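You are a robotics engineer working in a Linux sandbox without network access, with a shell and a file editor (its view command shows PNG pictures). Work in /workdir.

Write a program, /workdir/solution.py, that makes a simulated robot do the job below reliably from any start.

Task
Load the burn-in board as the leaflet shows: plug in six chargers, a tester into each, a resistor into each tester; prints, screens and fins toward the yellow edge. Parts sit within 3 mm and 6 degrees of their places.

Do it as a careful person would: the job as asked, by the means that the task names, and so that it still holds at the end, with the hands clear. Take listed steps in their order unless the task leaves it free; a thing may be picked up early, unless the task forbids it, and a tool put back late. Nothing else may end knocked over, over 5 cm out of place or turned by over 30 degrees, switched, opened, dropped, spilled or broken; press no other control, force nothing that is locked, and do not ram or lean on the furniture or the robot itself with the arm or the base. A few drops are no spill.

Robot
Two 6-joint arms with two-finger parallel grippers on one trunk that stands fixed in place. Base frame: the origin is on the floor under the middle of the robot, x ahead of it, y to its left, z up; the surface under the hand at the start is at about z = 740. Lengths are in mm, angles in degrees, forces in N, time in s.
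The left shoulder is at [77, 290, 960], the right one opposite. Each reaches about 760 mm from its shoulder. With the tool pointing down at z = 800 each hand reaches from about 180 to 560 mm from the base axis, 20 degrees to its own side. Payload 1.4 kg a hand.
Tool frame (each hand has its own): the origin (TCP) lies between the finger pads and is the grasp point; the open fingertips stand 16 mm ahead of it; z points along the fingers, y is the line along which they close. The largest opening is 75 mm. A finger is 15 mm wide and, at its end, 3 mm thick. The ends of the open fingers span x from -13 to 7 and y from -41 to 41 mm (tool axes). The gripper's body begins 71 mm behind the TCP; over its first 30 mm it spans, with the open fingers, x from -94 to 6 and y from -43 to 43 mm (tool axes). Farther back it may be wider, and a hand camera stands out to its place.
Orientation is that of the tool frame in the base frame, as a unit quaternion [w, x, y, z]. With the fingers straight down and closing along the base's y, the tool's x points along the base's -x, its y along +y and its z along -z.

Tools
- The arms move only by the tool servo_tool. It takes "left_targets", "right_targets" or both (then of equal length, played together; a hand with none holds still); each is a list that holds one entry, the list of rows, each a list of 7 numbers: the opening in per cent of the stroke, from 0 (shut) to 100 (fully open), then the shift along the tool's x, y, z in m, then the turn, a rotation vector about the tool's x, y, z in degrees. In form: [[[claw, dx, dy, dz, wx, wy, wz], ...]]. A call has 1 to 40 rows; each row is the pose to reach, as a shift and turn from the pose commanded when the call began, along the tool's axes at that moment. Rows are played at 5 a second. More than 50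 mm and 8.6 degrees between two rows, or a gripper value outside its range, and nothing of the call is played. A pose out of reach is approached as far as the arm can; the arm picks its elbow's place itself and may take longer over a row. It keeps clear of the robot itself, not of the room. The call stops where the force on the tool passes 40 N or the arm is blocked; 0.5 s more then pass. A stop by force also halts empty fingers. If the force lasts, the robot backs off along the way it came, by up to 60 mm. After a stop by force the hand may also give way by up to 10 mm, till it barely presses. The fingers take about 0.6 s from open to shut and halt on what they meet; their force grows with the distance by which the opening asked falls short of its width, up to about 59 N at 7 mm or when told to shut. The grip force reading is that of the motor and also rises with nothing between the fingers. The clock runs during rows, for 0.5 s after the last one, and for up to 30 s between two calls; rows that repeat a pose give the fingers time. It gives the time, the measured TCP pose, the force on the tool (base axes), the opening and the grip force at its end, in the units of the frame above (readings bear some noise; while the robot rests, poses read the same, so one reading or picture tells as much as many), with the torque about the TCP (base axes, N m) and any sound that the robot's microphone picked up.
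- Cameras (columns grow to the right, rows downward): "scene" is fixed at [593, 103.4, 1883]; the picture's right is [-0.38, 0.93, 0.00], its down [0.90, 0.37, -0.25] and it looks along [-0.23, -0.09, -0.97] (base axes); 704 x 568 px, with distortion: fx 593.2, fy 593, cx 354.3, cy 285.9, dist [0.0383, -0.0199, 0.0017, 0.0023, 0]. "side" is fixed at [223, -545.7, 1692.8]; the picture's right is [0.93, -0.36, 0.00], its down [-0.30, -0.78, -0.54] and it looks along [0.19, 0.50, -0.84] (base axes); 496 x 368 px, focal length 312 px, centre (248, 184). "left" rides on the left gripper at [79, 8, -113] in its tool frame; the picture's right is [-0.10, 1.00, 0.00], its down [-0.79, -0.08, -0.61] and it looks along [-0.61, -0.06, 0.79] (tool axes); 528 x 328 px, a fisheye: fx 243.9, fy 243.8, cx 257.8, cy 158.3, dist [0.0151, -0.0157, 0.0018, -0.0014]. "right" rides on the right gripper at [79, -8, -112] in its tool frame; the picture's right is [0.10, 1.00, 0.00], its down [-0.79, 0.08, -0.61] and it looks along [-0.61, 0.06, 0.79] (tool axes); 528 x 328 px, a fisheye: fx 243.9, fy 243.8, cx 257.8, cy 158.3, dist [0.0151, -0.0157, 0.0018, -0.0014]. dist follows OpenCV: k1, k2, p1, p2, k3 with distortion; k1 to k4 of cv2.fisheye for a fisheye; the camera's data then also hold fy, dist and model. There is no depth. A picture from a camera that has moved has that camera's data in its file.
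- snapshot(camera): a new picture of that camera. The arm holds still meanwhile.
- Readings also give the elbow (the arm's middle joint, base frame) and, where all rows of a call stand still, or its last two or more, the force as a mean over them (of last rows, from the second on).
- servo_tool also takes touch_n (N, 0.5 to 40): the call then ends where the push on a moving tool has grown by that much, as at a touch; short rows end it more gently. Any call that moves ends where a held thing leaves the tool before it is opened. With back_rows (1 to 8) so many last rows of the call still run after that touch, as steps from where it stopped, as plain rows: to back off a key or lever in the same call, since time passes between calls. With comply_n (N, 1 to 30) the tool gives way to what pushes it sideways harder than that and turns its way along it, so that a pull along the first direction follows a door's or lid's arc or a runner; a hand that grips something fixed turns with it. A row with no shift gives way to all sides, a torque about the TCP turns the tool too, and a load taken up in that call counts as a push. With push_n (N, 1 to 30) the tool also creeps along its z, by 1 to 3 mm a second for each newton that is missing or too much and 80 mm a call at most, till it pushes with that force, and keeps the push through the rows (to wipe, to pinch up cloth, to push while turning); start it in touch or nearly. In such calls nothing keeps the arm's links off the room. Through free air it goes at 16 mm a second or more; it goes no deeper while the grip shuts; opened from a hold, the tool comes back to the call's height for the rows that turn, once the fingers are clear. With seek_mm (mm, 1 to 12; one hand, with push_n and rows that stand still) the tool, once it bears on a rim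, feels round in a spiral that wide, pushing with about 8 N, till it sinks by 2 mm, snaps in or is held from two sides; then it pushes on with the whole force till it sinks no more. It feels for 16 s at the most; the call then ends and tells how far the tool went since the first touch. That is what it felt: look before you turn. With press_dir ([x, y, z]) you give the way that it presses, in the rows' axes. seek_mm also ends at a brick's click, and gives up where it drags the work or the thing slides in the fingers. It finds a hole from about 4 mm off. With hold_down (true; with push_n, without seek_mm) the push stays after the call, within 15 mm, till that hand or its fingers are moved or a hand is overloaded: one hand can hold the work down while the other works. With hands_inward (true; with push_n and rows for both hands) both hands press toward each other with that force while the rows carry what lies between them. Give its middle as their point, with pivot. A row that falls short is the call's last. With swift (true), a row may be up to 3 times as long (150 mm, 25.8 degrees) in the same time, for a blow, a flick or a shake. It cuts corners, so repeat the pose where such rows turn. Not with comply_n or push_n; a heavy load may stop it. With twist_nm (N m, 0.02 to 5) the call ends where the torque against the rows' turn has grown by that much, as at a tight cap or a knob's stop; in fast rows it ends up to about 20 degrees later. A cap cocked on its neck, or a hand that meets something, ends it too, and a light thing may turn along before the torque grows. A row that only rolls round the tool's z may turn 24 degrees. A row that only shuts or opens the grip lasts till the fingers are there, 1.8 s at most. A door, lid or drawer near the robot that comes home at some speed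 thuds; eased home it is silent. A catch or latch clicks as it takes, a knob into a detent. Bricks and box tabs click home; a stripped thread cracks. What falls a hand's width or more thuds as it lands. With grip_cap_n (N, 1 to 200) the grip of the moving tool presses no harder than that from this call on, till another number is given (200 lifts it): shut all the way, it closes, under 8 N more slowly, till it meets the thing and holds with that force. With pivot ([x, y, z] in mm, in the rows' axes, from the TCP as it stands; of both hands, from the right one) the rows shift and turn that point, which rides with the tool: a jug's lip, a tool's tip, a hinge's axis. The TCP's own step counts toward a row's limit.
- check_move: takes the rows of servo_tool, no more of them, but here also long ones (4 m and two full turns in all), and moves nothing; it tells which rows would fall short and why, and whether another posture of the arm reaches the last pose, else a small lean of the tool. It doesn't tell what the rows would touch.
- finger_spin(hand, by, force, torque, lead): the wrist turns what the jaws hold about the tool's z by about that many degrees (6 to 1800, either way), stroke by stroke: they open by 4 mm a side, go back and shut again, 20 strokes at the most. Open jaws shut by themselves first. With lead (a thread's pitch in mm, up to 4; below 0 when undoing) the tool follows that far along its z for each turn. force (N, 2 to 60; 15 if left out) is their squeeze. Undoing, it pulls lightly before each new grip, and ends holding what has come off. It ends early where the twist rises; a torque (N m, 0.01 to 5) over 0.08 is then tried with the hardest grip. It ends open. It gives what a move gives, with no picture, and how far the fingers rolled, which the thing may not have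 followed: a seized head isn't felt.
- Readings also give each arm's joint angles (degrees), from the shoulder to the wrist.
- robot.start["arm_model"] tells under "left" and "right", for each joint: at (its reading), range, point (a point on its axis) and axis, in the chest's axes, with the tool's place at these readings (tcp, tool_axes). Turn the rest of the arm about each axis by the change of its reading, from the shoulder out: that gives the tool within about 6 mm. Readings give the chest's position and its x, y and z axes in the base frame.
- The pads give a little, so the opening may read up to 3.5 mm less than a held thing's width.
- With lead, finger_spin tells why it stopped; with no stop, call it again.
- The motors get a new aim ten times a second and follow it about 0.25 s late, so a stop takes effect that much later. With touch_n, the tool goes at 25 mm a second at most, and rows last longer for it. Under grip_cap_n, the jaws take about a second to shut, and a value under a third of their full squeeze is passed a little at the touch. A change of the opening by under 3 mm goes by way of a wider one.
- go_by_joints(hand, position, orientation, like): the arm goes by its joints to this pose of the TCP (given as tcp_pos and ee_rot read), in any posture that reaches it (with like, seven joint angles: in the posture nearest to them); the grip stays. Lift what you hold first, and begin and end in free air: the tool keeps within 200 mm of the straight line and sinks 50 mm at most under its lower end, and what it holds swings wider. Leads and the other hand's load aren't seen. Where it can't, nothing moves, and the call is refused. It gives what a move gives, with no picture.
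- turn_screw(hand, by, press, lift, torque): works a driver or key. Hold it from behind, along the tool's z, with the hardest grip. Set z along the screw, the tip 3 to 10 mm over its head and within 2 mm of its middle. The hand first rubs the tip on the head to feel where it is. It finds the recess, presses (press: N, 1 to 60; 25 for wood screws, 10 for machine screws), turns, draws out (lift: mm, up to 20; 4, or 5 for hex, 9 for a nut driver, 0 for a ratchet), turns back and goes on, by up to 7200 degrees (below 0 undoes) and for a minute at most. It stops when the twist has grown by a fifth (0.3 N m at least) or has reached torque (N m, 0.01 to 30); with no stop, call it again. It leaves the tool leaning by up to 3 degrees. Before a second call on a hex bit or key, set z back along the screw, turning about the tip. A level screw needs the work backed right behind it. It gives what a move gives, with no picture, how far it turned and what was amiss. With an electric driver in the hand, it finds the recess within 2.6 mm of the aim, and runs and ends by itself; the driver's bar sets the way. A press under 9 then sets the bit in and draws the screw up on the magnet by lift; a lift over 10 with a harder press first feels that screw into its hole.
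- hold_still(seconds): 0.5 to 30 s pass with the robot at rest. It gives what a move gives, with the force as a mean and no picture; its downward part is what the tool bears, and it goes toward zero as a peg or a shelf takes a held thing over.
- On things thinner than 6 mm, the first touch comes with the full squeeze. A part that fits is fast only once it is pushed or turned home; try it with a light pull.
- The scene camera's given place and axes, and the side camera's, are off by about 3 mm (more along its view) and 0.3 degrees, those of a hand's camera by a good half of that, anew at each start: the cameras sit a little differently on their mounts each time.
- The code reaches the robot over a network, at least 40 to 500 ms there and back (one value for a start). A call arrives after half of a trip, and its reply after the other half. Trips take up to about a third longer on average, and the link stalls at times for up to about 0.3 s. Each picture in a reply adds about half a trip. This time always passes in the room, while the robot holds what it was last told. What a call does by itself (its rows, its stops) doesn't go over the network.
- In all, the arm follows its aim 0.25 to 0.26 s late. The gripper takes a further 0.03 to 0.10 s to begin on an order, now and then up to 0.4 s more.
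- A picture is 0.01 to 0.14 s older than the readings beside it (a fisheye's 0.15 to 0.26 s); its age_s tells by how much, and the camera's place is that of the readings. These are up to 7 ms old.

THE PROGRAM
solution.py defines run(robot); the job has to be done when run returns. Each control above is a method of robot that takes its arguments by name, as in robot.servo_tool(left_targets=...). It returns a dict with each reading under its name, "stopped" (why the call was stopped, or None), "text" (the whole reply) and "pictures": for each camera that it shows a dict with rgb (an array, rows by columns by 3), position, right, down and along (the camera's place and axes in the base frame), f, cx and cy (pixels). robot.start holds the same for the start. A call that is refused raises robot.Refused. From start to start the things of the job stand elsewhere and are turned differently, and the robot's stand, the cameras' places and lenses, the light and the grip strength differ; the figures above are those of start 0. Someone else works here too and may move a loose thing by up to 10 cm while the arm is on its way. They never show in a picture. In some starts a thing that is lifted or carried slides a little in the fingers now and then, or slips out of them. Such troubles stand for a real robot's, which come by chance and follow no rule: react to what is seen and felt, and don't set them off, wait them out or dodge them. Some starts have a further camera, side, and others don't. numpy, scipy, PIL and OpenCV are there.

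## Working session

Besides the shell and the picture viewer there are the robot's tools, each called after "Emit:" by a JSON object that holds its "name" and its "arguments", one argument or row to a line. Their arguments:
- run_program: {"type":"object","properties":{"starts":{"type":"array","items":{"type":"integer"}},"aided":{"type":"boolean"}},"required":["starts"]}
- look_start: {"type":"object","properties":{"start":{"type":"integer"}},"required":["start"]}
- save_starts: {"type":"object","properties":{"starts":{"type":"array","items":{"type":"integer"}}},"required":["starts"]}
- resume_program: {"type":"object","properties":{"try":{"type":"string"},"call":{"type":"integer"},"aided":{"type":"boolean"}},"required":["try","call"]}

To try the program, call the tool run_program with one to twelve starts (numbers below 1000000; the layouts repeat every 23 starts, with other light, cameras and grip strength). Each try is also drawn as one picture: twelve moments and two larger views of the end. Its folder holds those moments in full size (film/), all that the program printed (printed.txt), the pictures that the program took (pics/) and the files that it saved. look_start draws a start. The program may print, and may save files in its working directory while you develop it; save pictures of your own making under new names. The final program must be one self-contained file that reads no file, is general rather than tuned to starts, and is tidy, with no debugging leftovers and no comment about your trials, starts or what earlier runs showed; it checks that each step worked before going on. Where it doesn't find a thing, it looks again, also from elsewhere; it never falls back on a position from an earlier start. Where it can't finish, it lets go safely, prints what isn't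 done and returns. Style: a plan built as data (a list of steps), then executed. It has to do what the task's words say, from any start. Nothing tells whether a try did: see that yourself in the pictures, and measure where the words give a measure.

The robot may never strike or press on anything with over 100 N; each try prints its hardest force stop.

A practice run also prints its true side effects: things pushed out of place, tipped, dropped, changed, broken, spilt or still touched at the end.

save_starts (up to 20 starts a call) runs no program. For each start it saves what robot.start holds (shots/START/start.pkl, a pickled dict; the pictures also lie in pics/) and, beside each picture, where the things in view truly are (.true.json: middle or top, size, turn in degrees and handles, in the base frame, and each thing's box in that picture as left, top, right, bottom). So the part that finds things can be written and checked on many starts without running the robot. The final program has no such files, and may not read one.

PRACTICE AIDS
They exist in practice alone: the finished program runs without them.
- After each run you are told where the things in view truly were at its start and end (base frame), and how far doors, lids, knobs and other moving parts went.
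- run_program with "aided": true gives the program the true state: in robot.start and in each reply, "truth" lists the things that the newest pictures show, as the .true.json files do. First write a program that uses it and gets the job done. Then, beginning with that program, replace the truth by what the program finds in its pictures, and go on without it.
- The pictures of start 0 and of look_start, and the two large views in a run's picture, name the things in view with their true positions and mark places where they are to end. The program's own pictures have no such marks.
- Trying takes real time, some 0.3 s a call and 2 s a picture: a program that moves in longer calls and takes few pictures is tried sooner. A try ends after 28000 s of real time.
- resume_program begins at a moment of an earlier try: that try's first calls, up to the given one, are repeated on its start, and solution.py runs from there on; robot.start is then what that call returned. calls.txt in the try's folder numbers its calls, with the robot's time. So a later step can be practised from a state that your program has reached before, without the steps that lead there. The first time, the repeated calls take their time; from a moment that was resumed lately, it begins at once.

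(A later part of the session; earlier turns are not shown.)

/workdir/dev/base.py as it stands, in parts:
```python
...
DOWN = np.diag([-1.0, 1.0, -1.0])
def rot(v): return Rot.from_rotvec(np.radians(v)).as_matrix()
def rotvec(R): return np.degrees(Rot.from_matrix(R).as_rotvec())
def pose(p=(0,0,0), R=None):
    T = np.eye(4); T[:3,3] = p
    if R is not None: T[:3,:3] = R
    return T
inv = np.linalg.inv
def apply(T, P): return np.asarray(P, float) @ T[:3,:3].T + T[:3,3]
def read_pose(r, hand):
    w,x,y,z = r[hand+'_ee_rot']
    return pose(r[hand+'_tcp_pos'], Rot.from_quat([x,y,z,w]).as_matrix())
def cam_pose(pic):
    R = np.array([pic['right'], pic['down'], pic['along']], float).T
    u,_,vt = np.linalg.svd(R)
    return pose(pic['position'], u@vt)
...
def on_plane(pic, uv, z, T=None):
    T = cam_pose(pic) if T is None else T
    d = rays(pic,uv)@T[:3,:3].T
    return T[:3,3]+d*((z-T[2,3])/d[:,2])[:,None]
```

```bash
cd /workdir; ls runs/004_start0 runs/004_start0/pics | head -30; ls runs/004_start0/pics | wc -l; head -75 runs/004_start0/printed.txt | cut -c1-260; head -5 runs/004_start0/calls.txt | cut -c1-300; du -sh runs/004_start0; df -h /workdir
```

```text
runs/004_start0:
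calls.txt
film
film.png
log.pkl
pics
printed.txt
solution.py

runs/004_start0/pics:
000_left.json
000_left.png
000_right.json
000_right.png
000_scene.json
000_scene.png
000_side.json
000_side.png
004_scene.json
004_scene.png
006_left.json
006_left.png
008_left.json
008_left.png
011_left.json
011_left.png
013_left.json
013_left.png
016_left.json
016_left.png
128
 t 2.9 pos [ 262.6 -441.7  979.6] err [-7.4  8.3 -0.4] [ 1.   1.1 -1.3] F [-5.9, 4.9, -3.7] q [-30.2, 4.1, 0.0, 100.7, 76.7, 89.7, -29.1] w 75.0 None
time: 2.9
left_tcp_pos: [308.5, 124.7, 966.9]
left_ee_rot: [0.003, 0.006, 1.0, -0.01]
left_ft_force: [0.7, -0.1, 0.6]
left_wrist_torque: [0.02, -0.01, 0.01]
left_grip_width: 75.0
left_grasp_force: 0.0
left_joint angles: [30.6, 14.4, 0.0, 91.2, 73.5, 89.3, 30.0]
left_elbow: [133.9, 256.1, 1215.9]
right_tcp_pos: [262.6, -441.7, 979.6]
right_ee_rot: [-0.01, 0.011, 1.0, 0.009]
right_ft_force: [-5.9, 4.9, -3.7]
right_wrist_torque: [0.06, 0.05, -0.1]
right_grip_width: 75.0
right_grasp_force: 0.2
right_joint angles: [-30.2, 4.1, 0.0, 100.7, 76.7, 89.7, -29.1]
right_elbow: [93.1, -319.1, 1223.0]
right joints allow a turn about the tool's z of: [160.0, -90.0]
chest position: [0.1, 0.1, 960.2]
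chest axes: [[1.0, 0.0, 0.0], [0.0, 1.0, 0.0], [0.0, 0.0, 1.0]]
dict_keys(['stopped', 'text', 'time', 'left_tcp_pos', 'left_ee_rot', 'left_ft_force', 'left_wrist_torque', 'left_grip_width', 'left_grasp_force', 'left_joint angles', 'left_elbow', 'right_tcp_pos', 'right_ee_rot', 'right_ft_force', 'right_wrist_torque', 'right
 t 5.9 pos [269.9 449.5 978.1] err [-0.1 -0.5 -1.9] [ 0.9 -0.5  1.4] F [-5.7, -4.9, -4.3] q [-30.3, 4.2, 0.0, 100.6, 74.3, 90.6, -28.9] w 75.0 None
taken dict_keys(['stopped', 'text', 'taken', 'truth', 'pictures'])
(470, 355, 900, -15) t 9.1 pos [471.1 356.9 904.9] err [1.1 1.9 4.9] [ 0.3 -1.5 -0.5] F [-12.6, -1.9, -2.7] q [-5.6, 42.2, 0.0, 63.7, 72.5, 90.1, -21.1] w 75.0 None
(458, 359, 860, -15) t 11.1 pos [457.6 358.5 860.5] err [-0.4 -0.5  0.5] [ 0.1  0.7 -0.2] F [6.5, 0.8, 0.4] q [-6.0, 42.7, 0.0, 73.4, 64.6, 90.1, -21.2] w 75.0 None
(520, 343, 860, -15) t 13.3 pos [522.1 346.6 865.5] err [2.1 3.6 5.5] [ 0.3 -1.4 -0.4] F [-16.6, -0.9, -1.5] q [-3.9, 59.6, 0.0, 41.2, 77.8, 90.1, -19.3] w 75.0 None
(440, 293, 860, 20) t 16.0 pos [436.7 295.6 853.7] err [-3.3  2.6 -6.3] [-0.1  1.8 -0.3] F [8.9, 1.6, -0.4] q [-1.4, 38.7, 0.0, 82.0, 61.2, 90.0, 18.3] w 75.0 None
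(560, 130, 900, 0) t 18.2 pos [549.6 186.3 891.4] err [-10.4  56.3  -8.6] [-2.9 -9.6  7.8] F [-17.9, 4.1, -6.0] q [11.3, 62.8, 0.0, 28.6, 78.6, 89.7, 19.1] w 75.0 None
(580, 100, 850, 0) t 20.0 pos [590.9 167.4 869.8] err [10.9 67.4 19.8] [ -5.3 -17.3   7.4] F [-15.6, 4.0, -4.9] q [12.4, 68.0, 0.0, 23.9, 70.0, 89.7, 19.8] w 75.0 None
(540, 50, 850, 0) t 21.2 pos [564.8 174.  821.3] err [ 24.8 124.  -28.7] [-3.  -9.2  7.5] F [-36.0, 8.0, -8.7] q [12.3, 70.5, 0.0, 29.4, 70.5, 89.7, 19.9] w 75.0 stopped in row 1 (left hand): the force on the tool passed its limit at 40 N (the readings are fro
(505, 0, 840, 0) t 24.1 pos [530.8 119.8 792.1] err [ 25.8 119.8 -47.9] [-2.9 -6.4  6.9] F [16.0, -5.1, -2.1] q [18.7, 67.1, 0.0, 42.9, 63.1, 89.8, 25.6] w 75.0 None
(470, 0, 840, 0, 25) t 26.7 pos [495.8 118.2 786.5] err [ 25.8 118.2 -53.5] [-2.2 -5.5  6.7] F [9.1, -3.2, -2.9] q [24.8, 39.6, 0.0, 99.6, 13.1, 103.4, 28.7] w 75.0 None
(580, -50, 850, 0) t 28.8 pos [585.1  91.5 832.6] err [  5.1 141.5 -17.4] [ -2.5 -21.1   8. ] F [-15.6, 5.4, -0.6] q [21.5, 68.9, 0.0, 30.8, 60.1, 96.6, 28.4] w 75.0 None
(580, -200, 870, 0) t 30.3 pos [594.6  82.8 847.4] err [ 14.6 282.8 -22.6] [ -3.9 -23.1   8.4] F [-15.7, 8.9, 4.7] q [21.9, 73.1, 0.0, 19.6, 64.8, 96.5, 29.1] w 74.8 None
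(600, 0, 940, 0, 35) t 34.8 pos [549.6 292.8 879.3] err [-50.4 292.8 -60.7] [ -1.3 -17.6   9.6] F [9.0, -1.0, -1.5] q [2.6, 22.1, 0.0, 116.3, -10.6, 97.7, 9.4] w 75.0 None
(660, 0, 950, 0, 20) t 37.0 pos [603.1 298.4 926.2] err [-56.9 298.4 -23.8] [ -1.7 -21.4   9.1] F [-10.3, -1.5, -1.5] q [0.5, 34.2, 0.0, 79.3, 25.2, 93.5, 9.0] w 75.0 None
 t 42.2 pos [168.9 689.5 793.2] err [-101.1  239.5 -186.8] [ -0.6 -20.2   9.3] F [-1.4, -7.8, 1.1] q [-76.8, 37.6, 0.0, 97.5, 39.0, 70.7, -66.4] w 75.0 None
(440, -340, 880, 12) t 45.0 pos [ 425.3 -334.3  882.8] err [-14.7   5.7   2.8] [0.9 1.5 0.2] F [-10.8, 0.2, -1.4] q [-3.8, 34.5, 0.0, 81.9, 65.1, 89.3, -16.0] w 75.0 None
(427, -343, 840, 12) t 47.0 pos [ 422.4 -335.4  849.5] err [-4.6  7.6  9.5] [ 0.8  0.3 -0.1] F [1.8, -0.3, 3.4] q [-4.0, 34.7, 0.0, 89.2, 56.3, 89.3, -16.0] w 75.0 None
(480, -330, 840, 12) t 49.0 pos [ 473.1 -324.9  845.5] err [-6.9  5.1  5.5] [ 0.7 -0.5  0.1] F [-12.3, 0.4, -1.0] q [-2.2, 45.7, 0.0, 71.4, 62.4, 89.2, -14.4] w 75.0 None
(400, -300, 840, -25) t 52.0 pos [ 389.8 -293.5  835.4] err [-10.2   6.5  -4.6] [1.  2.7 0.4] F [8.8, -0.5, -1.4] q [-2.2, 31.1, 0.0, 99.3, 52.4, 89.2, 22.4] w 75.0 None
(380, -350, 830, 12, 25) t 55.2 pos [ 369.7 -341.8  826.5] err [-10.3   8.2  -3.5] [ 0.4  2.8 -0.9] F [8.1, 0.5, -1.0] q [-9.7, 10.1, 0.0, 131.2, 18.0, 81.4, -19.0] w 75.0 None
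(500, -150, 850, 0) t 58.5 pos [ 493.7 -141.7  856.8] err [-6.3  8.3  6.8] [ 1.9 -0.1  0.5] F [-15.5, -4.3, -3.2] q [17.8, 59.8, 0.0, 43.0, 76.5, 88.3, 17.4] w 75.0 None
(580, -150, 850, 0) t 60.0 pos [ 528.3 -133.4  857.2] err [-51.7  16.6   7.2] [ 3.3 -4.7  0.1] F [-10.9, -3.4, -2.5] q [17.5, 70.4, 0.0, 21.6, 82.5, 88.3, 17.4] w 75.0 None
(580, 0, 850, 0) t 61.4 pos [ 537.  -126.9  858. ] err [ -43.  -126.9    8. ] [ 4.1 -6.9 -0.1] F [-7.8, -3.8, -0.8] q [17.8, 71.2, 0.0, 19.8, 81.2, 88.3, 18.1] w 75.0 None
(580, 130, 880, 0) t 62.8 pos [ 533.7 -116.7  858.2] err [ -46.3 -246.7  -21.8] [ 4.2 -7.   0.2] F [2.0, 0.1, 0.1] q [19.0, 71.3, 0.0, 19.5, 81.3, 88.3, 18.8] w 75.0 None
 t 65.8 pos [ 500.  -301.7  816.7] err [ -80.  -251.7  -43.3] [ 1.5  2.3 -0.9] F [15.8, 0.0, -0.1] q [-0.8, 58.5, 0.0, 55.1, 68.8, 88.5, 0.1] w 75.0 None
(0, 2) t 67.2 pos [ 499.2 -302.5  815.9] err [ -82.8 -252.5  -44.1] [ 1.5  2.4 -0.8] F [4.8, 0.3, -1.5] q [-0.9, 58.4, 0.0, 55.4, 68.6, 88.5, 0.0] w 75.0 None
(0, 2) t 68.6 pos [ 499.4 -302.7  816.4] err [ -84.6 -252.7  -43.6] [ 1.5  2.4 -0.8] F [-5.1, 0.4, -3.9] q [-0.9, 58.4, 0.0, 55.3, 68.7, 88.5, -0.1] w 75.0 None
(0, 2) t 70.0 pos [ 503.7 -302.6  819.7] err [ -82.3 -252.6  -40.3] [ 1.5  1.5 -0.8] F [-8.1, 0.3, -1.9] q [-0.9, 58.4, 0.0, 54.5, 68.6, 88.5, -0.1] w 75.0 None
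(0, 2) t 71.3 pos [ 510.7 -302.8  824.8] err [ -77.3 -252.8  -35.2] [ 1.5  0.  -0.8] F [-10.2, -0.1, -1.5] q [-0.9, 58.3, 0.0, 53.1, 68.6, 88.5, -0.1] w 75.0 None
(0, 2) t 72.7 pos [ 515.1 -302.9  831.3] err [ -74.9 -252.9  -28.7] [ 1.5 -0.9 -0.8] F [-12.3, -0.4, -1.7] q [-0.9, 58.3, 0.0, 51.6, 69.3, 88.5, -0.1] w 75.0 None
(0, -2) t 74.2 pos [ 515.2 -303.   831.5] err [ -72.8 -253.   -28.5] [ 1.5 -0.9 -0.8] F [-3.8, 0.7, -0.2] q [-0.9, 58.3, 0.0, 51.4, 69.4, 88.5, -0.1] w 75.0 None
(0, -2) t 75.6 pos [ 515.5 -303.   831.4] err [ -70.5 -253.   -28.6] [ 1.5 -0.9 -0.8] F [7.6, -0.1, 1.2] q [-0.9, 58.3, 0.0, 51.4, 69.4, 88.5, -0.1] w 75.0 None
(0, -2) t 77.0 pos [ 508.6 -302.7  826.1] err [ -75.4 -252.7  -33.9] [ 1.5  0.5 -0.8] F [10.2, -0.1, 0.9] q [-0.9, 58.4, 0.0, 52.8, 69.4, 88.5, -0.1] w 75.0 None
(0, -2) t 78.4 pos [ 503.5 -302.5  822. ] err [ -78.5 -252.5  -38. ] [ 1.5  1.6 -0.8] F [13.1, -0.9, 0.4] q [-0.9, 58.4, 0.0, 53.9, 69.3, 88.5, -0.1] w 75.0 None
(0, -2) t 79.8 pos [ 498.5 -302.8  816.2] err [ -81.5 -252.8  -43.8] [ 1.5  2.6 -0.8] F [15.9, 0.4, -1.3] q [-0.9, 58.4, 0.0, 55.5, 68.8, 88.5, -0.1] w 75.0 None
(0, -2) t 81.3 pos [ 497.7 -303.2  817.3] err [ -80.3 -253.2  -42.7] [ 1.5  2.3 -0.8] F [16.0, -0.3, -0.9] q [-0.9, 57.9, 0.0, 56.2, 68.3, 88.5, -0.1] w 75.0 None
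(0, -2) t 82.7 pos [ 494.6 -302.9  817.3] err [ -81.4 -252.9  -42.7] [ 1.5  2.5 -0.8] F [16.0, 0.1, -0.5] q [-0.9, 57.0, 0.0, 57.8, 67.7, 88.5, -0.1] w 75.0 None
(1, 2) t 84.1 pos [ 495.1 -301.9  816.8] err [ -80.9 -253.9  -43.2] [ 1.5  2.3 -0.7] F [14.5, -0.5, -0.7] q [-0.8, 57.0, 0.0, 57.9, 67.5, 88.5, -0.1] w 75.0 None
(1, 2) t 85.5 pos [ 495.2 -300.8  816.8] err [ -80.8 -254.8  -43.2] [ 1.5  2.3 -0.7] F [14.5, -0.6, -0.3] q [-0.7, 57.0, 0.0, 57.9, 67.4, 88.5, -0.1] w 75.0 None
(1, 2) t 86.9 pos [ 495.1 -300.5  816.9] err [ -80.9 -256.5  -43.1] [ 1.5  2.3 -0.6] F [14.1, -0.6, -0.4] q [-0.6, 56.9, 0.0, 57.9, 67.4, 88.5, -0.1] w 75.0 None
(1, 2) t 88.3 pos [ 495.2 -300.3  817.1] err [ -80.8 -258.3  -42.9] [ 1.5  2.3 -0.6] F [12.4, -2.3, -1.0] q [-0.6, 56.9, 0.0, 58.0, 67.4, 88.5, -0.1] w 75.0 None
(1, 2) t 89.7 pos [ 495.1 -299.   817.2] err [ -80.9 -259.   -42.8] [ 1.5  2.3 -0.5] F [14.5, -1.4, -1.4] q [-0.4, 56.9, 0.0, 58.0, 67.4, 88.5, 0.0] w 75.0 None
(1, -2) t 91.1 pos [ 495.  -298.9  817.3] err [ -81.  -256.9  -42.7] [ 1.5  2.3 -0.3] F [12.1, -1.1, -1.1] q [-0.4, 56.9, 0.0, 58.0, 67.4, 88.5, 0.0] w 75.0 None
(1, -2) t 92.5 pos [ 495.  -299.1  817.2] err [ -81.  -255.1  -42.8] [ 1.5  2.3 -0.5] F [15.1, -0.8, -0.5] q [-0.4, 56.9, 0.0, 58.1, 67.4, 88.5, -0.1] w 75.0 None
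(1, -2) t 93.9 pos [ 494.8 -300.1  817.2] err [ -81.2 -254.1  -42.8] [ 1.5  2.3 -0.6] F [10.8, -0.9, -0.8] q [-0.6, 56.8, 0.0, 58.1, 67.4, 88.5, -0.1] w 75.0 None
(1, -2) t 95.3 pos [ 494.7 -301.   817.1] err [ -81.3 -253.   -42.9] [ 1.5  2.3 -0.7] F [9.2, 0.4, -1.0] q [-0.7, 56.8, 0.0, 58.1, 67.4, 88.5, -0.1] w 75.0 None
(1, -2) t 96.6 pos [ 494.8 -301.4  817.3] err [ -81.2 -251.4  -42.7] [ 1.5  2.3 -0.7] F [12.1, 0.0, -1.0] q [-0.7, 56.8, 0.0, 58.1, 67.3, 88.6, -0.2] w 75.0 None
(1, -2) t 98.0 pos [ 494.7 -301.8  817.6] err [ -81.3 -249.8  -42.4] [ 1.5  2.3 -0.6] F [9.3, 1.5, -1.7] q [-0.8, 56.7, 0.0, 58.2, 67.3, 88.6, -0.3] w 75.0 None
(1, -2) t 99.5 pos [ 494.8 -304.2  817.7] err [ -81.2 -250.2  -42.3] [ 1.5  2.2 -0.6] F [10.3, -0.1, -1.9] q [-1.0, 56.7, 0.0, 58.2, 67.3, 88.6, -0.6] w 75.0 None
(2, 2) t 100.9 pos [ 494.6 -304.3  818. ] err [ -81.4 -250.3  -44. ] [ 1.5  2.3 -0.5] F [9.0, 0.5, -1.6] q [-1.1, 56.7, 0.0, 58.2, 67.4, 88.6, -0.6] w 75.0 None
(2, 2) t 102.2 pos [ 494.3 -304.5  818.2] err [ -81.7 -250.5  -45.8] [ 1.5  2.3 -0.5] F [6.7, 0.4, -2.0] q [-1.1, 56.7, 0.0, 58.2, 67.4, 88.6, -0.6] w 75.0 None
(2, 2) t 103.6 pos [ 494.2 -304.7  818.4] err [ -81.8 -250.7  -47.6] [ 1.5  2.4 -0.6] F [1.3, 0.9, -2.7] q [-1.1, 56.6, 0.0, 58.3, 67.5, 88.6, -0.6] w 75.0 None
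1 2.9 s servo_tool
2 5.9 s servo_tool
3 6.2 s snapshot
4 9.1 s servo_tool
5 9.4 s snapshot
50M	runs/004_start0
Filesystem      Size  Used Avail Use% Mounted on
/dev/vda        252G  1.6G   80G   2% /
```

View /workdir/runs/004_start0/film.png

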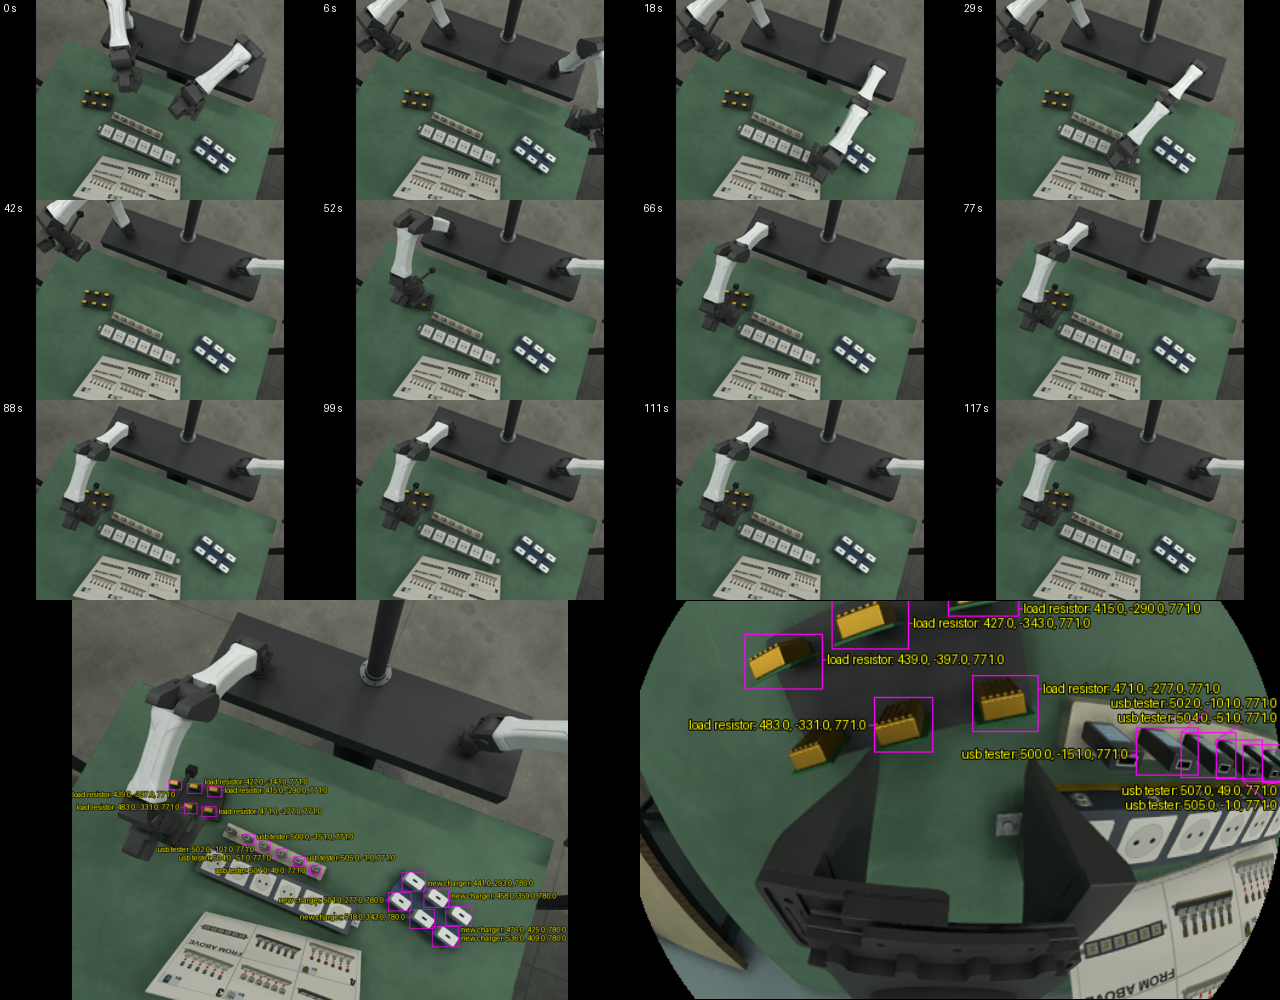

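```bash
cd /workdir; cat > dev/k1.py <<'E'
import sys; sys.path.insert(0,'dev')
from base import *
np.set_printoptions(suppress=True,linewidth=200,precision=2)
J=[0,1,3,4,5,6]
def fk(m,q,chest):
    T=pose(chest); ax=[];pt=[]
    for j,a in zip(J,q):
        w=np.array(m['axis'][j]); w/=np.linalg.norm(w); p=np.array(m['point'][j])
        ax.append(T[:3,:3]@w); pt.append(apply(T,p))
        R=rot(w*(a-m['at'][j])); T=T@pose(p-R@p,R)
    u,_,vt=np.linalg.svd(np.array(m['tool_axes']).T)
    return T@pose(m['tcp'],u@vt),np.array(ax),np.array(pt)
if __name__=='__main__':
  for h in ['left','right']:
    Z=[]
    for i in range(33):
        s=pickle.load(open(f'shots/{i}/start.pkl','rb'))
        T,ax,pt=fk(s['arm_model'][h],[0,0,90,0,90,0],[0,0,960])
        Z.append(np.vstack([T[:3].T,ax,pt]))
    Z=np.array(Z); np.set_printoptions(precision=4); print(np.c_[Z.mean(0),Z.std(0)])
  LOG=pickle.load(open('runs/004_start0/log.pkl','rb'))
  s=pickle.load(open(f'shots/0/start.pkl','rb'))
  np.set_printoptions(precision=2)
  for e in LOG[:50]:
    if e[0]=='move':
        h=e[1]; r=e[3]; q=np.array(r[h+'_joint angles'])[J]
        T,_,_=fk(s['arm_model'][h],q,[0,0,960]); M=read_pose(r,h)
        print(h,T[:3,3]-M[:3,3],rotvec(T[:3,:3]@M[:3,:3].T), list(r['pictures']), [l for l in r['text'].split('\n') if not l.startswith(('left_','right_','time','chest'))][:3])
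  for i in range(5):
    s=pickle.load(open(f'shots/{i}/start.pkl','rb'))
    for h in ['left','right']:
        p=s['pictures'][h];X=inv(read_pose(s,h))@cam_pose(p); print(i,h,X[:3,3],rotvec(X[:3,:3]),p['f'],p['cx'],p['cy'],p['dist'])
E
python3 dev/k1.py | cut -c1-420; python3 - <<'E'
import cv2,glob,numpy as np
f=sorted(glob.glob('/workdir/runs/004_start0/pics/*_left.png'))[1:]
print(f)
ims=[cv2.imread(x)[::-1,::-1] for x in f[:12]]
cv2.imwrite('/workdir/tmp/a.png',np.vstack([np.hstack(ims[i:i+3]) for i in (0,3,6,9)]))
E
```

```text
[[  -0.        0.       -1.        0.0001    0.0001    0.    ]
 [   0.        1.        0.        0.0001    0.        0.0001]
 [   1.       -0.       -0.        0.        0.0001    0.0001]
 [ 565.3042  299.9875 1240.0002    0.0429    0.0435    0.0581]
 [   0.        0.       -1.        0.        0.        0.    ]
 [   0.        1.        0.        0.0001    0.        0.    ]
 [   0.        1.        0.        0.0001    0.        0.    ]
 [   0.        1.        0.        0.0001    0.        0.    ]
 [   0.        0.        1.        0.0001    0.        0.    ]
 [  -1.        0.        0.        0.        0.0001    0.0001]
 [  60.      300.      919.1       0.        0.        0.    ]
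 [  80.0044  299.9789  960.        0.0317    0.0257    0.    ]
 [  80.0031  299.9803 1223.9926    0.0294    0.0299    0.024 ]
 [ 325.0034  299.968  1284.005     0.0293    0.0328    0.0321]
 [ 399.0106  299.9981 1323.495     0.0408    0.0342    0.0501]
 [ 434.3105  299.991  1284.0059    0.0398    0.0336    0.0621]]
[[  -0.        0.       -1.        0.0001    0.0001    0.    ]
 [   0.        1.        0.        0.0001    0.        0.0001]
 [   1.       -0.       -0.        0.        0.0001    0.0001]
 [ 565.3065 -300.0007 1240.004     0.0472    0.0313    0.0616]
 [   0.        0.        1.        0.        0.        0.    ]
 [   0.        1.        0.        0.        0.        0.    ]
 [   0.        1.       -0.        0.        0.        0.    ]
 [   0.        1.       -0.        0.        0.        0.    ]
 [   0.        0.       -1.        0.0001    0.        0.    ]
 [   1.       -0.       -0.        0.        0.0001    0.0001]
 [  60.     -300.      919.1       0.        0.        0.    ]
 [  79.9924 -299.9851  960.        0.0273    0.0337    0.    ]
 [  79.998  -299.9793 1223.9967    0.0356    0.0269    0.0285]
 [ 325.0033 -299.9787 1284.0061    0.034     0.0329    0.0332]
 [ 399.0007 -300.0136 1323.4943    0.0556    0.0387    0.0406]
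 [ 434.3072 -300.0092 1283.9934    0.0406    0.0356    0.0606]]
right [ 0.    0.02 -0.12] [-0.03 -0.    0.16] [] ["right joints allow a turn about the tool's z of: [160.0, -90.0]"]
left [ 0.25 -0.06 -0.04] [ 0.05 -0.04  0.02] [] ["left joints allow a turn about the tool's z of: [90.0, -160.0]"]
left [ 0.45 -0.36 -0.06] [ 0.   -0.05  0.01] [] ["left joints allow a turn about the tool's z of: [100.0, -140.0]"]
left [ 0.05 -0.43 -0.14] [-0.06  0.02 -0.03] [] ["left joints allow a turn about the tool's z of: [100.0, -140.0]"]
left [-0.2  -0.26 -0.08] [-0.07  0.02 -0.  ] [] ["left joints allow a turn about the tool's z of: [100.0, -140.0]"]
left [ 0.23 -0.23  0.05] [ 0.04  0.04 -0.  ] [] ["left joints allow a turn about the tool's z of: [140.0, -100.0]"]
left [-0.34  0.33 -0.5 ] [-0.04  0.05 -0.06] [] ['left hand out of reach, approached as far as the arm can: row 5 (row 5: joint 4 at its end (1 is at the shoulder); short by 21.0 mm and 2.0 degrees)', "left joints allow a turn about the tool's z of: [140.0, -100.0]"]
left [-0.11 -0.29 -0.21] [ 0.   -0.05 -0.09] [] ['left hand out of reach, approached as far as the arm can: row 2 (row 2: joint 4 at its end (1 is at the shoulder); short by 11.0 mm and 0.0 degrees)', "left joints allow a turn about the tool's z of: [10.0, -100.0]"]
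left [-0.28 -0.26  0.08] [0.02 0.04 0.09] [] ["left joints allow a turn about the tool's z of: [140.0, -100.0]", 'stops so far: 1, the hardest at 40 N', 'stopped in row 1 (left hand): the force on the tool passed its limit at 40 N (the readings are from after the stop); the commanded pose is now the measured one']
left [-0.21  0.19 -0.02] [ 0.07  0.1  -0.01] [] ["left joints allow a turn about the tool's z of: [150.0, -90.0]", 'stops so far: 1, the hardest at 40 N']
left [-0.15  0.3  -0.33] [ 0.02 -0.05 -0.03] [] ["left joints allow a turn about the tool's z of: [150.0, -90.0]", 'stops so far: 1, the hardest at 40 N']
left [ 0.01 -0.18  0.24] [-0.06  0.02  0.01] [] ["left hand out of reach, approached as far as the arm can: row 4 (row 4: the arm can't take that pose from this posture; short by 19.0 mm and 4.0 degrees)", "left joints allow a turn about the tool's z of: [20.0, -90.0]", 'stops so far: 1, the hardest at 40 N']
left [-0.02 -0.36 -0.18] [ 0.05  0.03 -0.06] [] ["left hand out of reach, approached as far as the arm can: row 1 (row 1: the arm can't take that pose from this posture; short by 14.0 mm and 0.0 degrees)", "left joints allow a turn about the tool's z of: [0.0, -90.0]", 'stops so far: 1, the hardest at 40 N']
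left [0.39 0.11 0.74] [ 0.04 -0.11 -0.04] [] ["left joints allow a turn about the tool's z of: [130.0, -110.0]", 'stops so far: 1, the hardest at 40 N']
left [0.   0.12 0.25] [ 0.04 -0.08  0.01] [] ["left joints allow a turn about the tool's z of: [130.0, -110.0]", 'stops so far: 1, the hardest at 40 N']
left [-0.12  0.14 -0.04] [ 0.05  0.02 -0.04] [] ["left joints allow a turn about the tool's z of: [50.0, -190.0]", 'stops so far: 1, the hardest at 40 N']
right [ 0.34 -0.11  0.38] [-0.08 -0.04  0.02] [] ["right joints allow a turn about the tool's z of: [140.0, -100.0]", 'stops so far: 1, the hardest at 40 N']
right [ 0.01 -0.07  0.47] [-0.06 -0.17  0.06] [] ["right joints allow a turn about the tool's z of: [140.0, -100.0]", 'stops so far: 1, the hardest at 40 N']
right [ 0.16  0.39 -0.06] [ 0.03 -0.05  0.14] [] ["right joints allow a turn about the tool's z of: [130.0, -100.0]", 'stops so far: 1, the hardest at 40 N']
right [ 0.21 -0.06 -0.17] [-0.04  0.03 -0.02] [] ["right joints allow a turn about the tool's z of: [90.0, -150.0]", 'stops so far: 1, the hardest at 40 N']
right [ 0.08 -0.3   0.03] [-0.    0.02 -0.01] [] ["right joints allow a turn about the tool's z of: [140.0, -100.0]", 'stops so far: 1, the hardest at 40 N']
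right [ 0.04 -0.04 -0.05] [-0.11 -0.05 -0.05] [] ["right joints allow a turn about the tool's z of: [100.0, -140.0]", 'stops so far: 1, the hardest at 40 N']
right [0.14 0.07 0.07] [-0.05 -0.05  0.06] [] ['right hand out of reach, approached as far as the arm can: row 1 (row 1: joint 4 at its end (1 is at the shoulder); short by 11.0 mm and 0.0 degrees)', "right joints allow a turn about the tool's z of: [100.0, -140.0]", 'stops so far: 1, the hardest at 40 N']
right [ 0.11 -0.38 -0.43] [-0.1  -0.03 -0.08] [] ['right hand out of reach, approached as far as the arm can: row 1 (row 1: joint 4 at its end (1 is at the shoulder); short by 21.0 mm and 0.0 degrees)', "right joints allow a turn about the tool's z of: [100.0, -140.0]", 'stops so far: 1, the hardest at 40 N']
right [ 0.04  0.04 -0.18] [-0.08  0.06  0.08] [] ['right hand out of reach, approached as far as the arm can: row 1 (row 1: joint 4 at its end (1 is at the shoulder); short by 19.0 mm and 0.0 degrees)', "right joints allow a turn about the tool's z of: [100.0, -10.0]", 'stops so far: 1, the hardest at 40 N']
right [-0.34 -0.01  0.  ] [ 0.02  0.09 -0.01] [] ["right joints allow a turn about the tool's z of: [120.0, -120.0]", 'stops so far: 1, the hardest at 40 N']
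0 left [  78.53    6.93 -112.62] [-28.47 -31.36  91.73] 243.9 257.8 158.3 [ 0.02 -0.02  0.   -0.  ]
0 right [  79.85   -8.57 -112.27] [-30.6  -27.64  81.11] 243.9 257.8 158.3 [ 0.02 -0.02  0.   -0.  ]
1 left [  80.09    8.1  -112.68] [-28.43 -31.32  91.91] 243.9 257.8 158.3 [ 0.02 -0.02  0.   -0.  ]
1 right [  79.5    -6.1  -112.04] [-30.54 -27.83  81.23] 243.9 257.8 158.3 [ 0.02 -0.02  0.   -0.  ]
2 left [  79.34    8.63 -112.55] [-28.45 -31.42  91.79] 243.9 257.8 158.3 [ 0.02 -0.02  0.   -0.  ]
2 right [  77.31   -6.98 -111.74] [-30.52 -27.69  81.02] 243.9 257.8 158.3 [ 0.02 -0.02  0.   -0.  ]
3 left [  78.65    6.6  -112.24] [-28.5  -31.32  91.76] 243.9 257.8 158.3 [ 0.02 -0.02  0.   -0.  ]
3 right [  80.     -8.51 -111.8 ] [-30.61 -27.68  81.09] 243.9 257.8 158.3 [ 0.02 -0.02  0.   -0.  ]
4 left [  79.24    8.46 -112.44] [-28.41 -31.38  91.79] 243.9 257.8 158.3 [ 0.02 -0.02  0.   -0.  ]
4 right [  77.99   -6.83 -112.06] [-30.41 -27.74  81.17] 243.9 257.8 158.3 [ 0.02 -0.02  0.   -0.  ]
['/workdir/runs/004_start0/pics/006_left.png', '/workdir/runs/004_start0/pics/008_left.png', '/workdir/runs/004_start0/pics/011_left.png', '/workdir/runs/004_start0/pics/013_left.png', '/workdir/runs/004_start0/pics/016_left.png', '/workdir/runs/004_start0/pics/018_left.png', '/workdir/runs/004_start0/pics/020_left.png', '/workdir/runs/004_start0/pics/023_left.png', '/workdir/runs/004_start0/pics/025_left.png', '/workdir/runs/004_start0/pics/027_left.png', '/workdir/runs/004_start0/pics/030_left.png', '/workdir/runs/004_start0/pics/033_left.png', '/workdir/runs/004_start0/pics/035_left.png']
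```

View /workdir/tmp/a.png

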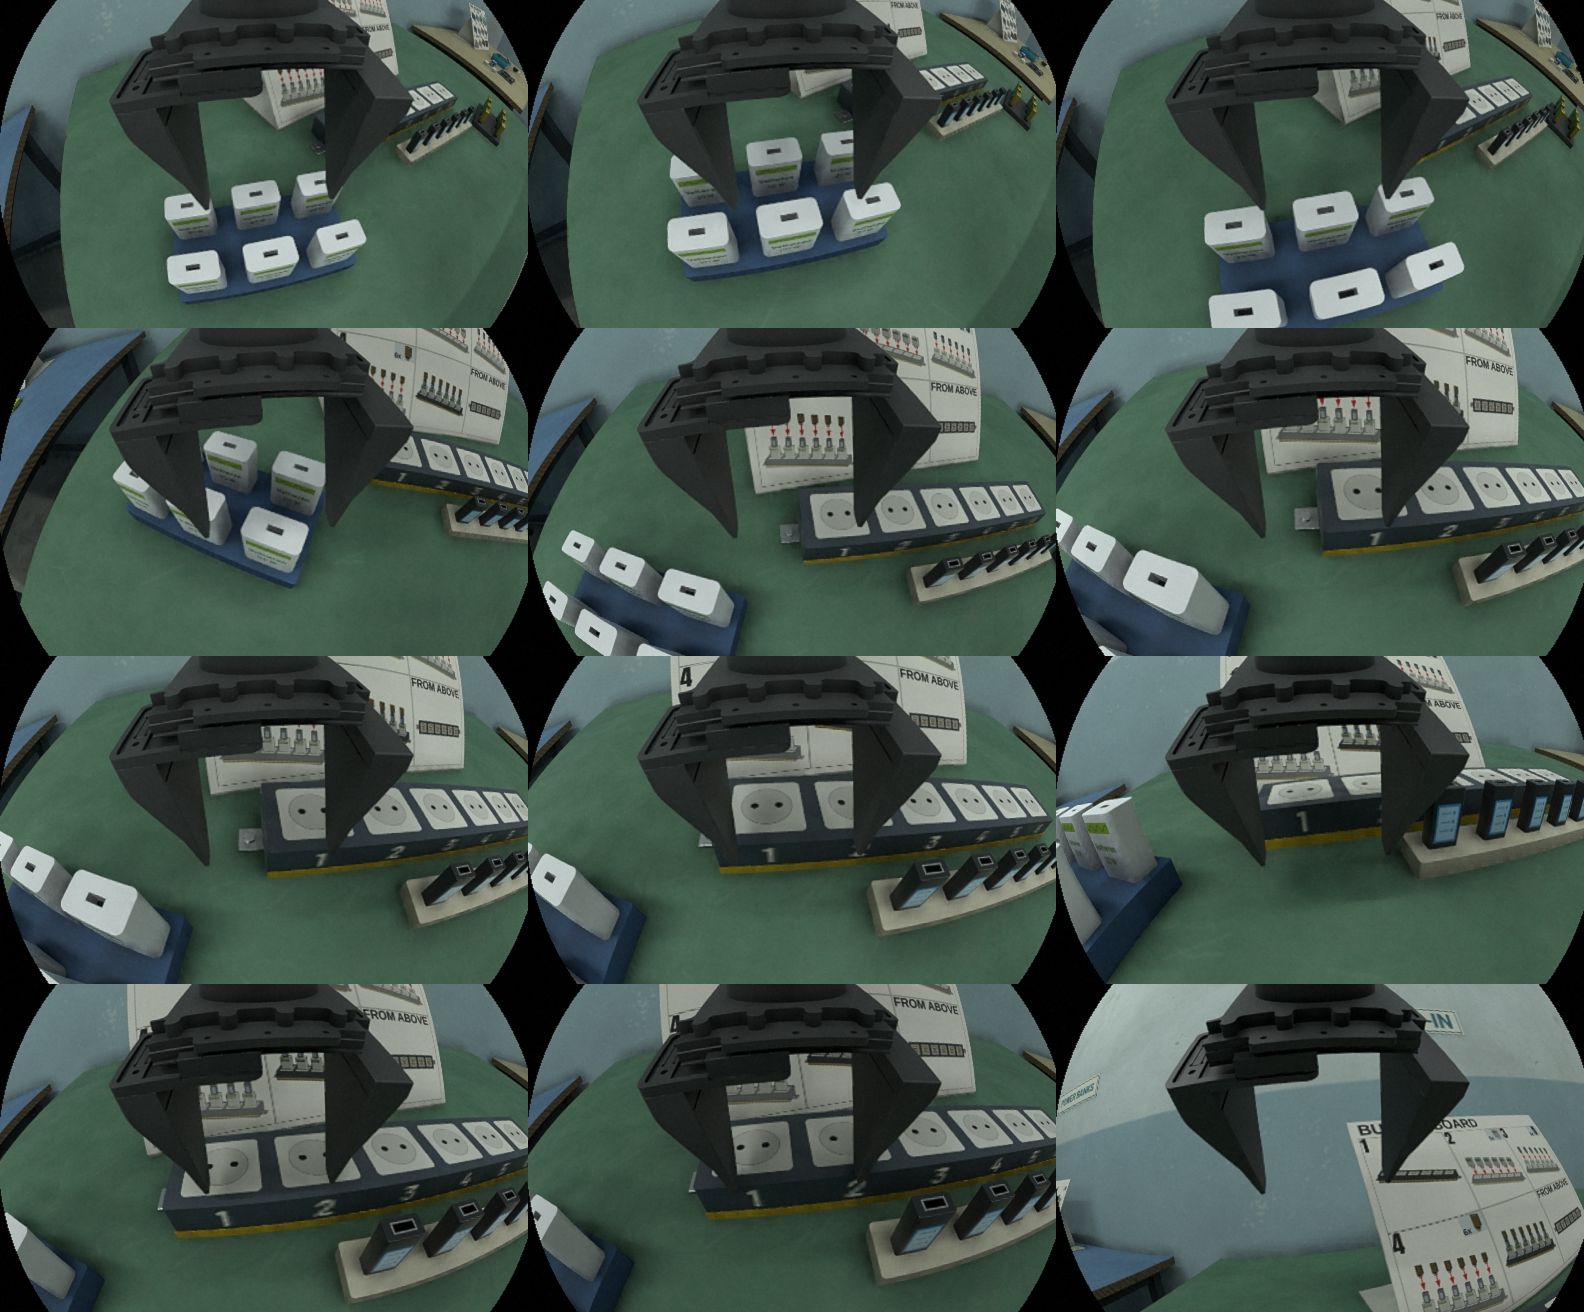

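```bash
cd /workdir; cat > dev/kin.py <<'E'
SIDE = {'left': 1.0, 'right': -1.0}
AXES = np.array([[0,0,1],[0,1,0],[0,1,0],[0,1,0],[0,0,1],[1,0,0]], float)
POINTS = np.array([[0,0,0],[20,0,0],[20,0,264],[265,0,324],[339,0,324],[339,0,324]], float)
TOOL0 = pose([505.3,0,280], np.array([[0,0,1],[0,1,0],[-1,0,0]], float))
QLO = np.array([-140,-85,-88,-88,-88,-118.]); QHI = np.array([140,115,85,88,88,118.])
def shoulder(hand): return np.array([60, 300*SIDE[hand], 960.])
def fk(hand, q, jac=False):
    T = pose(shoulder(hand)); ax=[]; pt=[]
    for w,p,a in zip(AXES,POINTS,q):
        ax.append(T[:3,:3]@w); pt.append(apply(T,p))
        R = rot(w*a); T = T@pose(p-R@p,R)
    T = T@TOOL0
    if not jac: return T
    ax=np.array(ax)
    return T, np.vstack([np.cross(ax, T[:3,3]-np.array(pt)).T, ax.T])
def ik(hand, T):
    W = apply(T,[-44,0,-166.3])-shoulder(hand)
    q1 = np.degrees(np.arctan2(W[1],W[0]))
    phi,q5,q6 = Rot.from_matrix(rot([0,0,-q1])@T[:3,:3]@TOOL0[:3,:3].T).as_euler('YZX',degrees=True)
    r = np.hypot(W[0],W[1])-20-74*np.cos(np.radians(phi)); z = W[2]+74*np.sin(np.radians(phi))
    a,b,d = 264.,np.hypot(245,60),np.hypot(r,z)
    if not abs(a-b) < d < a+b: return None
    q2 = np.degrees(np.arctan2(r,z)-np.arccos((a*a+d*d-b*b)/(2*a*d)))
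    q3 = 180-np.degrees(np.arccos((a*a+b*b-d*d)/(2*a*b))+np.arctan2(245,60))
    return np.array([q1,q2,q3,phi-q2-q3,q5,q6])
def read_q(r, hand):
    a = r[hand+'_joint angles']; s = SIDE[hand]
    return np.array([-s*a[0],a[1],a[3]-90,a[4],s*(a[5]-90),-s*a[6]])
E
cat > dev/lib.py <<'E'
import os
_d=os.path.dirname(__file__)
for _f in ['base.py','kin.py']: exec(open(os.path.join(_d,_f)).read())
np.set_printoptions(suppress=True,linewidth=220,precision=2)
def down(x,y,z,yaw=0,pitch=0): return pose([x,y,z], rot([0,0,yaw])@rot([0,-pitch,0])@DOWN)
E
cat > dev/k2.py <<'E'
from lib import *
LOG=pickle.load(open('runs/004_start0/log.pkl','rb'))
ok={'left':True,'right':True}
for e in LOG[:50]:
    if e[0]=='move':
        h=e[1]; r=e[3]; q=read_q(r,h)
        if 'out of reach' in r['text']: ok[h]=False
        if not ok[h]: continue
        T,J=fk(h,q,True); tau=J.T@np.r_[np.array(r[h+'_ft_force'])/1000,r[h+'_wrist_torque']]
        print(h,ik(h,read_pose(r,h))-q,'cmd-q',ik(h,e[2])-q,'tau',tau)
def plates(p):
    g=p['rgb'].min(2); n,l,st,c=cv2.connectedComponentsWithStats((g>110).astype(np.uint8))
    out=[]
    for i in range(1,n):
        if st[i,4]<150: continue
        ct=max(cv2.findContours((l==i).astype(np.uint8),cv2.RETR_EXTERNAL,cv2.CHAIN_APPROX_NONE)[0],key=len)[:,0]
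        P=on_plane(p,ct,780)[:,:2].astype(np.float32); cc,wh,a=cv2.minAreaRect(P)
        if 44<min(wh) and max(wh)<60 and 450<cc[0]<750 and abs(cc[1])<280 and cv2.contourArea(P)>.85*wh[0]*wh[1]: out.append((cc[1],cc[0],c[i],wh))
    return sorted(out,key=lambda o:-o[0])
S={}
for i in range(33):
    p=pickle.load(open(f'shots/{i}/start.pkl','rb'))['pictures']['scene']; o=plates(p); S[i]=(p,o)
    print(i,[(round(a[1]),round(a[0])) for a in o])
for i in range(10):
    if len(S[i][1])==6==len(S[i+23][1]):
        zs=np.arange(740,820); e=[np.linalg.norm(on_plane(S[i][0],[a[2] for a in S[i][1]],z)-on_plane(S[i+23][0],[a[2] for a in S[i+23][1]],z),axis=1).mean() for z in zs]; print(i,zs[np.argmin(e)],min(e))
E
python3 dev/k2.py
```

```text
right [-0.04  0.02 -0.07  0.05  0.03  0.11] cmd-q [-0.36  0.85 -1.27 -1.08 -0.3  -1.46] tau [0.06 0.76 2.69 1.72 0.32 0.31]
left [ 0.05  0.01 -0.02  0.05 -0.03  0.08] cmd-q [ 0.26  0.75 -1.17  1.32 -0.6   1.66] tau [-0.12  0.78  2.64  1.53 -0.3  -0.27]
left [ 0.05 -0.06  0.09  0.01  0.    0.06] cmd-q [-0.09  1.55 -1.33  1.38 -0.1  -0.59] tau [-0.11  1.67  3.68  2.87 -0.12 -0.19]
left [ 0.03 -0.03  0.01 -0.02  0.06  0.01] cmd-q [ 0.17 -0.59  0.98 -1.08 -0.1  -0.03] tau [-0.09 -0.66 -1.86 -1.41  0.03  0.14]
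left [ 0.    0.04 -0.09  0.02  0.07  0.01] cmd-q [-0.3   1.73 -1.86  1.54 -0.1  -0.7 ] tau [ 0.29  2.16  4.04  3.88  0.02 -0.17]
left [ 0.05 -0.08  0.15 -0.11 -0.04  0.05] cmd-q [-0.31 -1.62  0.86 -1.15  0.   -0.61] tau [ 0.57 -0.74 -2.64 -2.08  0.24  0.  ]
right [-0.02 -0.02  0.12 -0.06  0.08 -0.01] cmd-q [-0.37  2.07 -2.87 -0.7  -0.7  -0.17] tau [-0.21  1.34  3.48  2.54 -0.09  0.02]
right [-0.02  0.19 -0.19  0.16  0.05  0.05] cmd-q [-0.72  1.7  -0.4  -1.5  -0.7  -0.72] tau [-0.04 -1.22 -1.1  -0.14 -0.06 -0.03]
right [-0.05  0.01 -0.03  0.06 -0.04  0.09] cmd-q [-0.38  2.68 -3.41  1.23 -0.8  -0.18] tau [-0.06  1.68  3.76  2.8  -0.01  0.05]
right [-0.   -0.09  0.08 -0.03  0.04 -0.03] cmd-q [-0.6  -0.99 -0.27 -1.53 -0.8  -0.2 ] tau [-0.15 -0.55 -2.73 -2.05 -0.04  0.07]
right [ 0.05 -0.05  0.06 -0.05 -0.01  0.04] cmd-q [-1.28 -0.13 -0.16 -2.25  0.9  -2.02] tau [ 0.38 -0.6  -2.7  -1.69  0.14  0.06]
right [-0.03  0.02 -0.04  0.03  0.12 -0.08] cmd-q [-0.58  2.92 -4.08  1.85 -1.7  -0.18] tau [ 0.62  2.94  4.34  3.6   0.11 -0.22]
0 [(592, 146), (591, 76), (591, 7), (592, -63), (592, -132), (591, -201)]
1 [(598, 6), (598, -64), (598, -135), (599, -204)]
2 [(590, 145), (590, 75), (591, -64), (591, -134), (591, -204)]
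3 [(596, -74), (596, -144), (596, -214)]
4 [(591, 97), (591, 27), (591, -43), (591, -113), (592, -183), (592, -252)]
5 [(594, 136), (594, 67), (594, -3), (594, -73), (594, -142), (594, -212)]
6 [(587, 137), (587, 67), (586, -3), (586, -72), (586, -142), (585, -211)]
7 [(586, 137), (586, 67), (586, -3), (586, -72), (586, -142), (586, -211)]
8 [(586, 151), (585, 81), (585, 12), (585, -58), (584, -127), (584, -197)]
9 [(589, 138), (589, 68), (589, -2), (589, -71), (590, -141), (590, -211)]
10 [(586, 145), (586, 75), (585, 5), (585, -65), (585, -134), (585, -204)]
11 [(586, 196), (585, 127), (585, 57), (585, -12), (585, -82), (585, -151)]
12 [(592, 142), (592, 72), (592, 2), (592, -68), (591, -138), (591, -209)]
13 [(584, 146), (583, 76), (583, 7), (583, -63), (583, -133), (583, -202)]
14 [(590, 139), (590, 70), (590, 0), (590, -69), (590, -138), (590, -208)]
15 [(589, 150), (589, 80), (589, 10), (590, -199)]
16 [(591, 136), (591, 66), (591, -4), (591, -74), (591, -144), (592, -215)]
17 [(593, -2), (593, -71), (593, -141), (593, -210)]
18 [(589, 146), (589, 76), (590, 6), (590, -63), (591, -133), (591, -203)]
19 [(594, 136), (594, 66), (593, -4), (594, -75), (593, -144), (593, -215)]
20 [(642, 194), (642, 124), (642, 53), (641, -17), (641, -87), (641, -157)]
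21 [(580, 75), (580, 6), (580, -64), (580, -133), (580, -203)]
22 [(592, 149), (592, 79), (591, 9), (591, -60), (591, -130), (590, -200)]
23 [(594, 83), (593, 14), (593, -56), (593, -125), (593, -194)]
24 [(590, 145), (590, 76), (591, 6), (591, -63), (592, -133), (592, -203)]
25 [(571, 149), (571, 79), (572, 10), (572, -60), (573, -130), (573, -199)]
26 [(589, 142), (588, 72), (588, 2), (588, -69), (588, -139), (588, -209)]
27 [(587, 101), (587, 31), (587, -38), (587, -108), (587, -178), (587, -248)]
28 [(594, 144), (594, 74), (594, 4), (594, -67), (594, -137), (594, -207)]
29 [(593, 150), (593, 80), (593, 10), (594, -59), (593, -129), (594, -199)]
30 [(582, 141), (582, 71), (583, 2), (583, -68), (584, -138), (584, -207)]
31 [(583, 138), (583, 68), (583, -2), (583, -72), (583, -141), (583, -211)]
32 [(588, 144), (589, 74), (589, 5), (589, -65), (589, -135), (589, -204)]
4 756 4.564457959968968
5 793 3.729165528861902
6 795 13.014149311370211
7 781 4.847361704971337
8 740 1.9486441646823218
9 796 2.4978546666006767
```

```bash
cd /workdir; cat > dev/k3.py <<'E'
from lib import *
def ok(q,m=-52): return q is not None and (q>QLO+4).all() and (q<QHI-4).all() and q[2]>m
for m in (-45,-58):
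 for x in (480,520,590,642,700):
  for z in (790,830,870,920):
    o=[]
    for y in (300,200,145,100,75,50,30,5,-20,-40,-65,-100,-140):
        p=next((p for p in range(0,95,5) if ok(ik('left',down(x,y,z,0,p)),m)),None); o.append('%3s'%(p if p is not None else '-'))
    print(m,x,z,' '.join(o))
E
python3 dev/k3.py
```

```text
-45 480 790   0   0   0   0   5   5  10  15  20  20  25  35  45
-45 480 830   0   0   0   5   5  10  10  15  20  25  30  35  50
-45 480 870   0   0   0   5  10  10  15  20  25  25  30  40  50
-45 480 920   0   0   5  10  15  15  20  25  30  30  40  45  55
-45 520 790   0   5   5  10  15  15  20  25  25  30  35  45  55
-45 520 830   0   5  10  10  15  20  20  25  30  35  40  45  55
-45 520 870   5  10  10  15  20  20  25  30  30  35  40  50  60
-45 520 920  10  10  15  20  25  25  30  30  35  40  45  55  65
-45 590 790  15  20  25  25  30  30  35  40  45  45  50  60  75
-45 590 830  20  20  25  30  30  35  35  40  45  50  55  60  75
-45 590 870  20  25  25  30  35  35  40  45  45  50  55  65  75
-45 590 920  25  30  30  35  40  40  45  45  50  55  60  65  80
-45 642 790  30  30  35  40  40  45  45  50  55  60  65   -   -
-45 642 830  30  35  35  40  45  45  50  50  55  60  65  80   -
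-45 642 870  35  35  40  40  45  50  50  55  60  65  70  80   -
-45 642 920  35  40  40  45  50  50  55  60  60  65  70  80   -
-45 700 790  45  45  50  55  55  60  65  70  80   -   -   -   -
-45 700 830  45  45  50  55  60  60  65  70  75  90   -   -   -
-45 700 870  45  50  50  55  60  65  65  70  75  85   -   -   -
-45 700 920  50  50  55  60  60  65  70  75  80  85   -   -   -
-58 480 790   0   0   0   0   0   5   5  10  15  20  25  30  40
-58 480 830   0   0   0   0   0   5  10  10  15  20  25  35  45
-58 480 870   0   0   0   0   5  10  10  15  20  25  30  35  45
-58 480 920   0   0   5  10  10  15  15  20  25  30  35  40  50
-58 520 790   0   0   5   5  10  15  15  20  25  25  30  40  50
-58 520 830   0   0   5  10  10  15  15  20  25  30  35  40  50
-58 520 870   0   5  10  10  15  20  20  25  30  30  35  45  55
-58 520 920   5  10  10  15  20  20  25  30  35  35  40  50  60
-58 590 790  15  15  20  25  25  30  30  35  40  45  50  55  70
-58 590 830  15  20  20  25  30  30  35  35  40  45  50  55  70
-58 590 870  20  20  25  30  30  35  35  40  45  45  50  60  70
-58 590 920  25  25  30  30  35  35  40  45  45  50  55  65  75
-58 642 790  25  30  30  35  40  40  45  45  50  55  60  75   -
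-58 642 830  30  30  35  35  40  40  45  50  55  55  60  70   -
-58 642 870  30  30  35  40  40  45  45  50  55  60  65  75   -
-58 642 920  35  35  40  45  45  50  50  55  60  60  65  75   -
-58 700 790  40  45  45  50  55  55  60  65  70  80   -   -   -
-58 700 830  40  45  45  50  55  55  60  65  70  75   -   -   -
-58 700 870  45  45  50  55  55  60  60  65  70  75  85   -   -
-58 700 920  45  50  50  55  60  60  65  70  75  80  85   -   -
```

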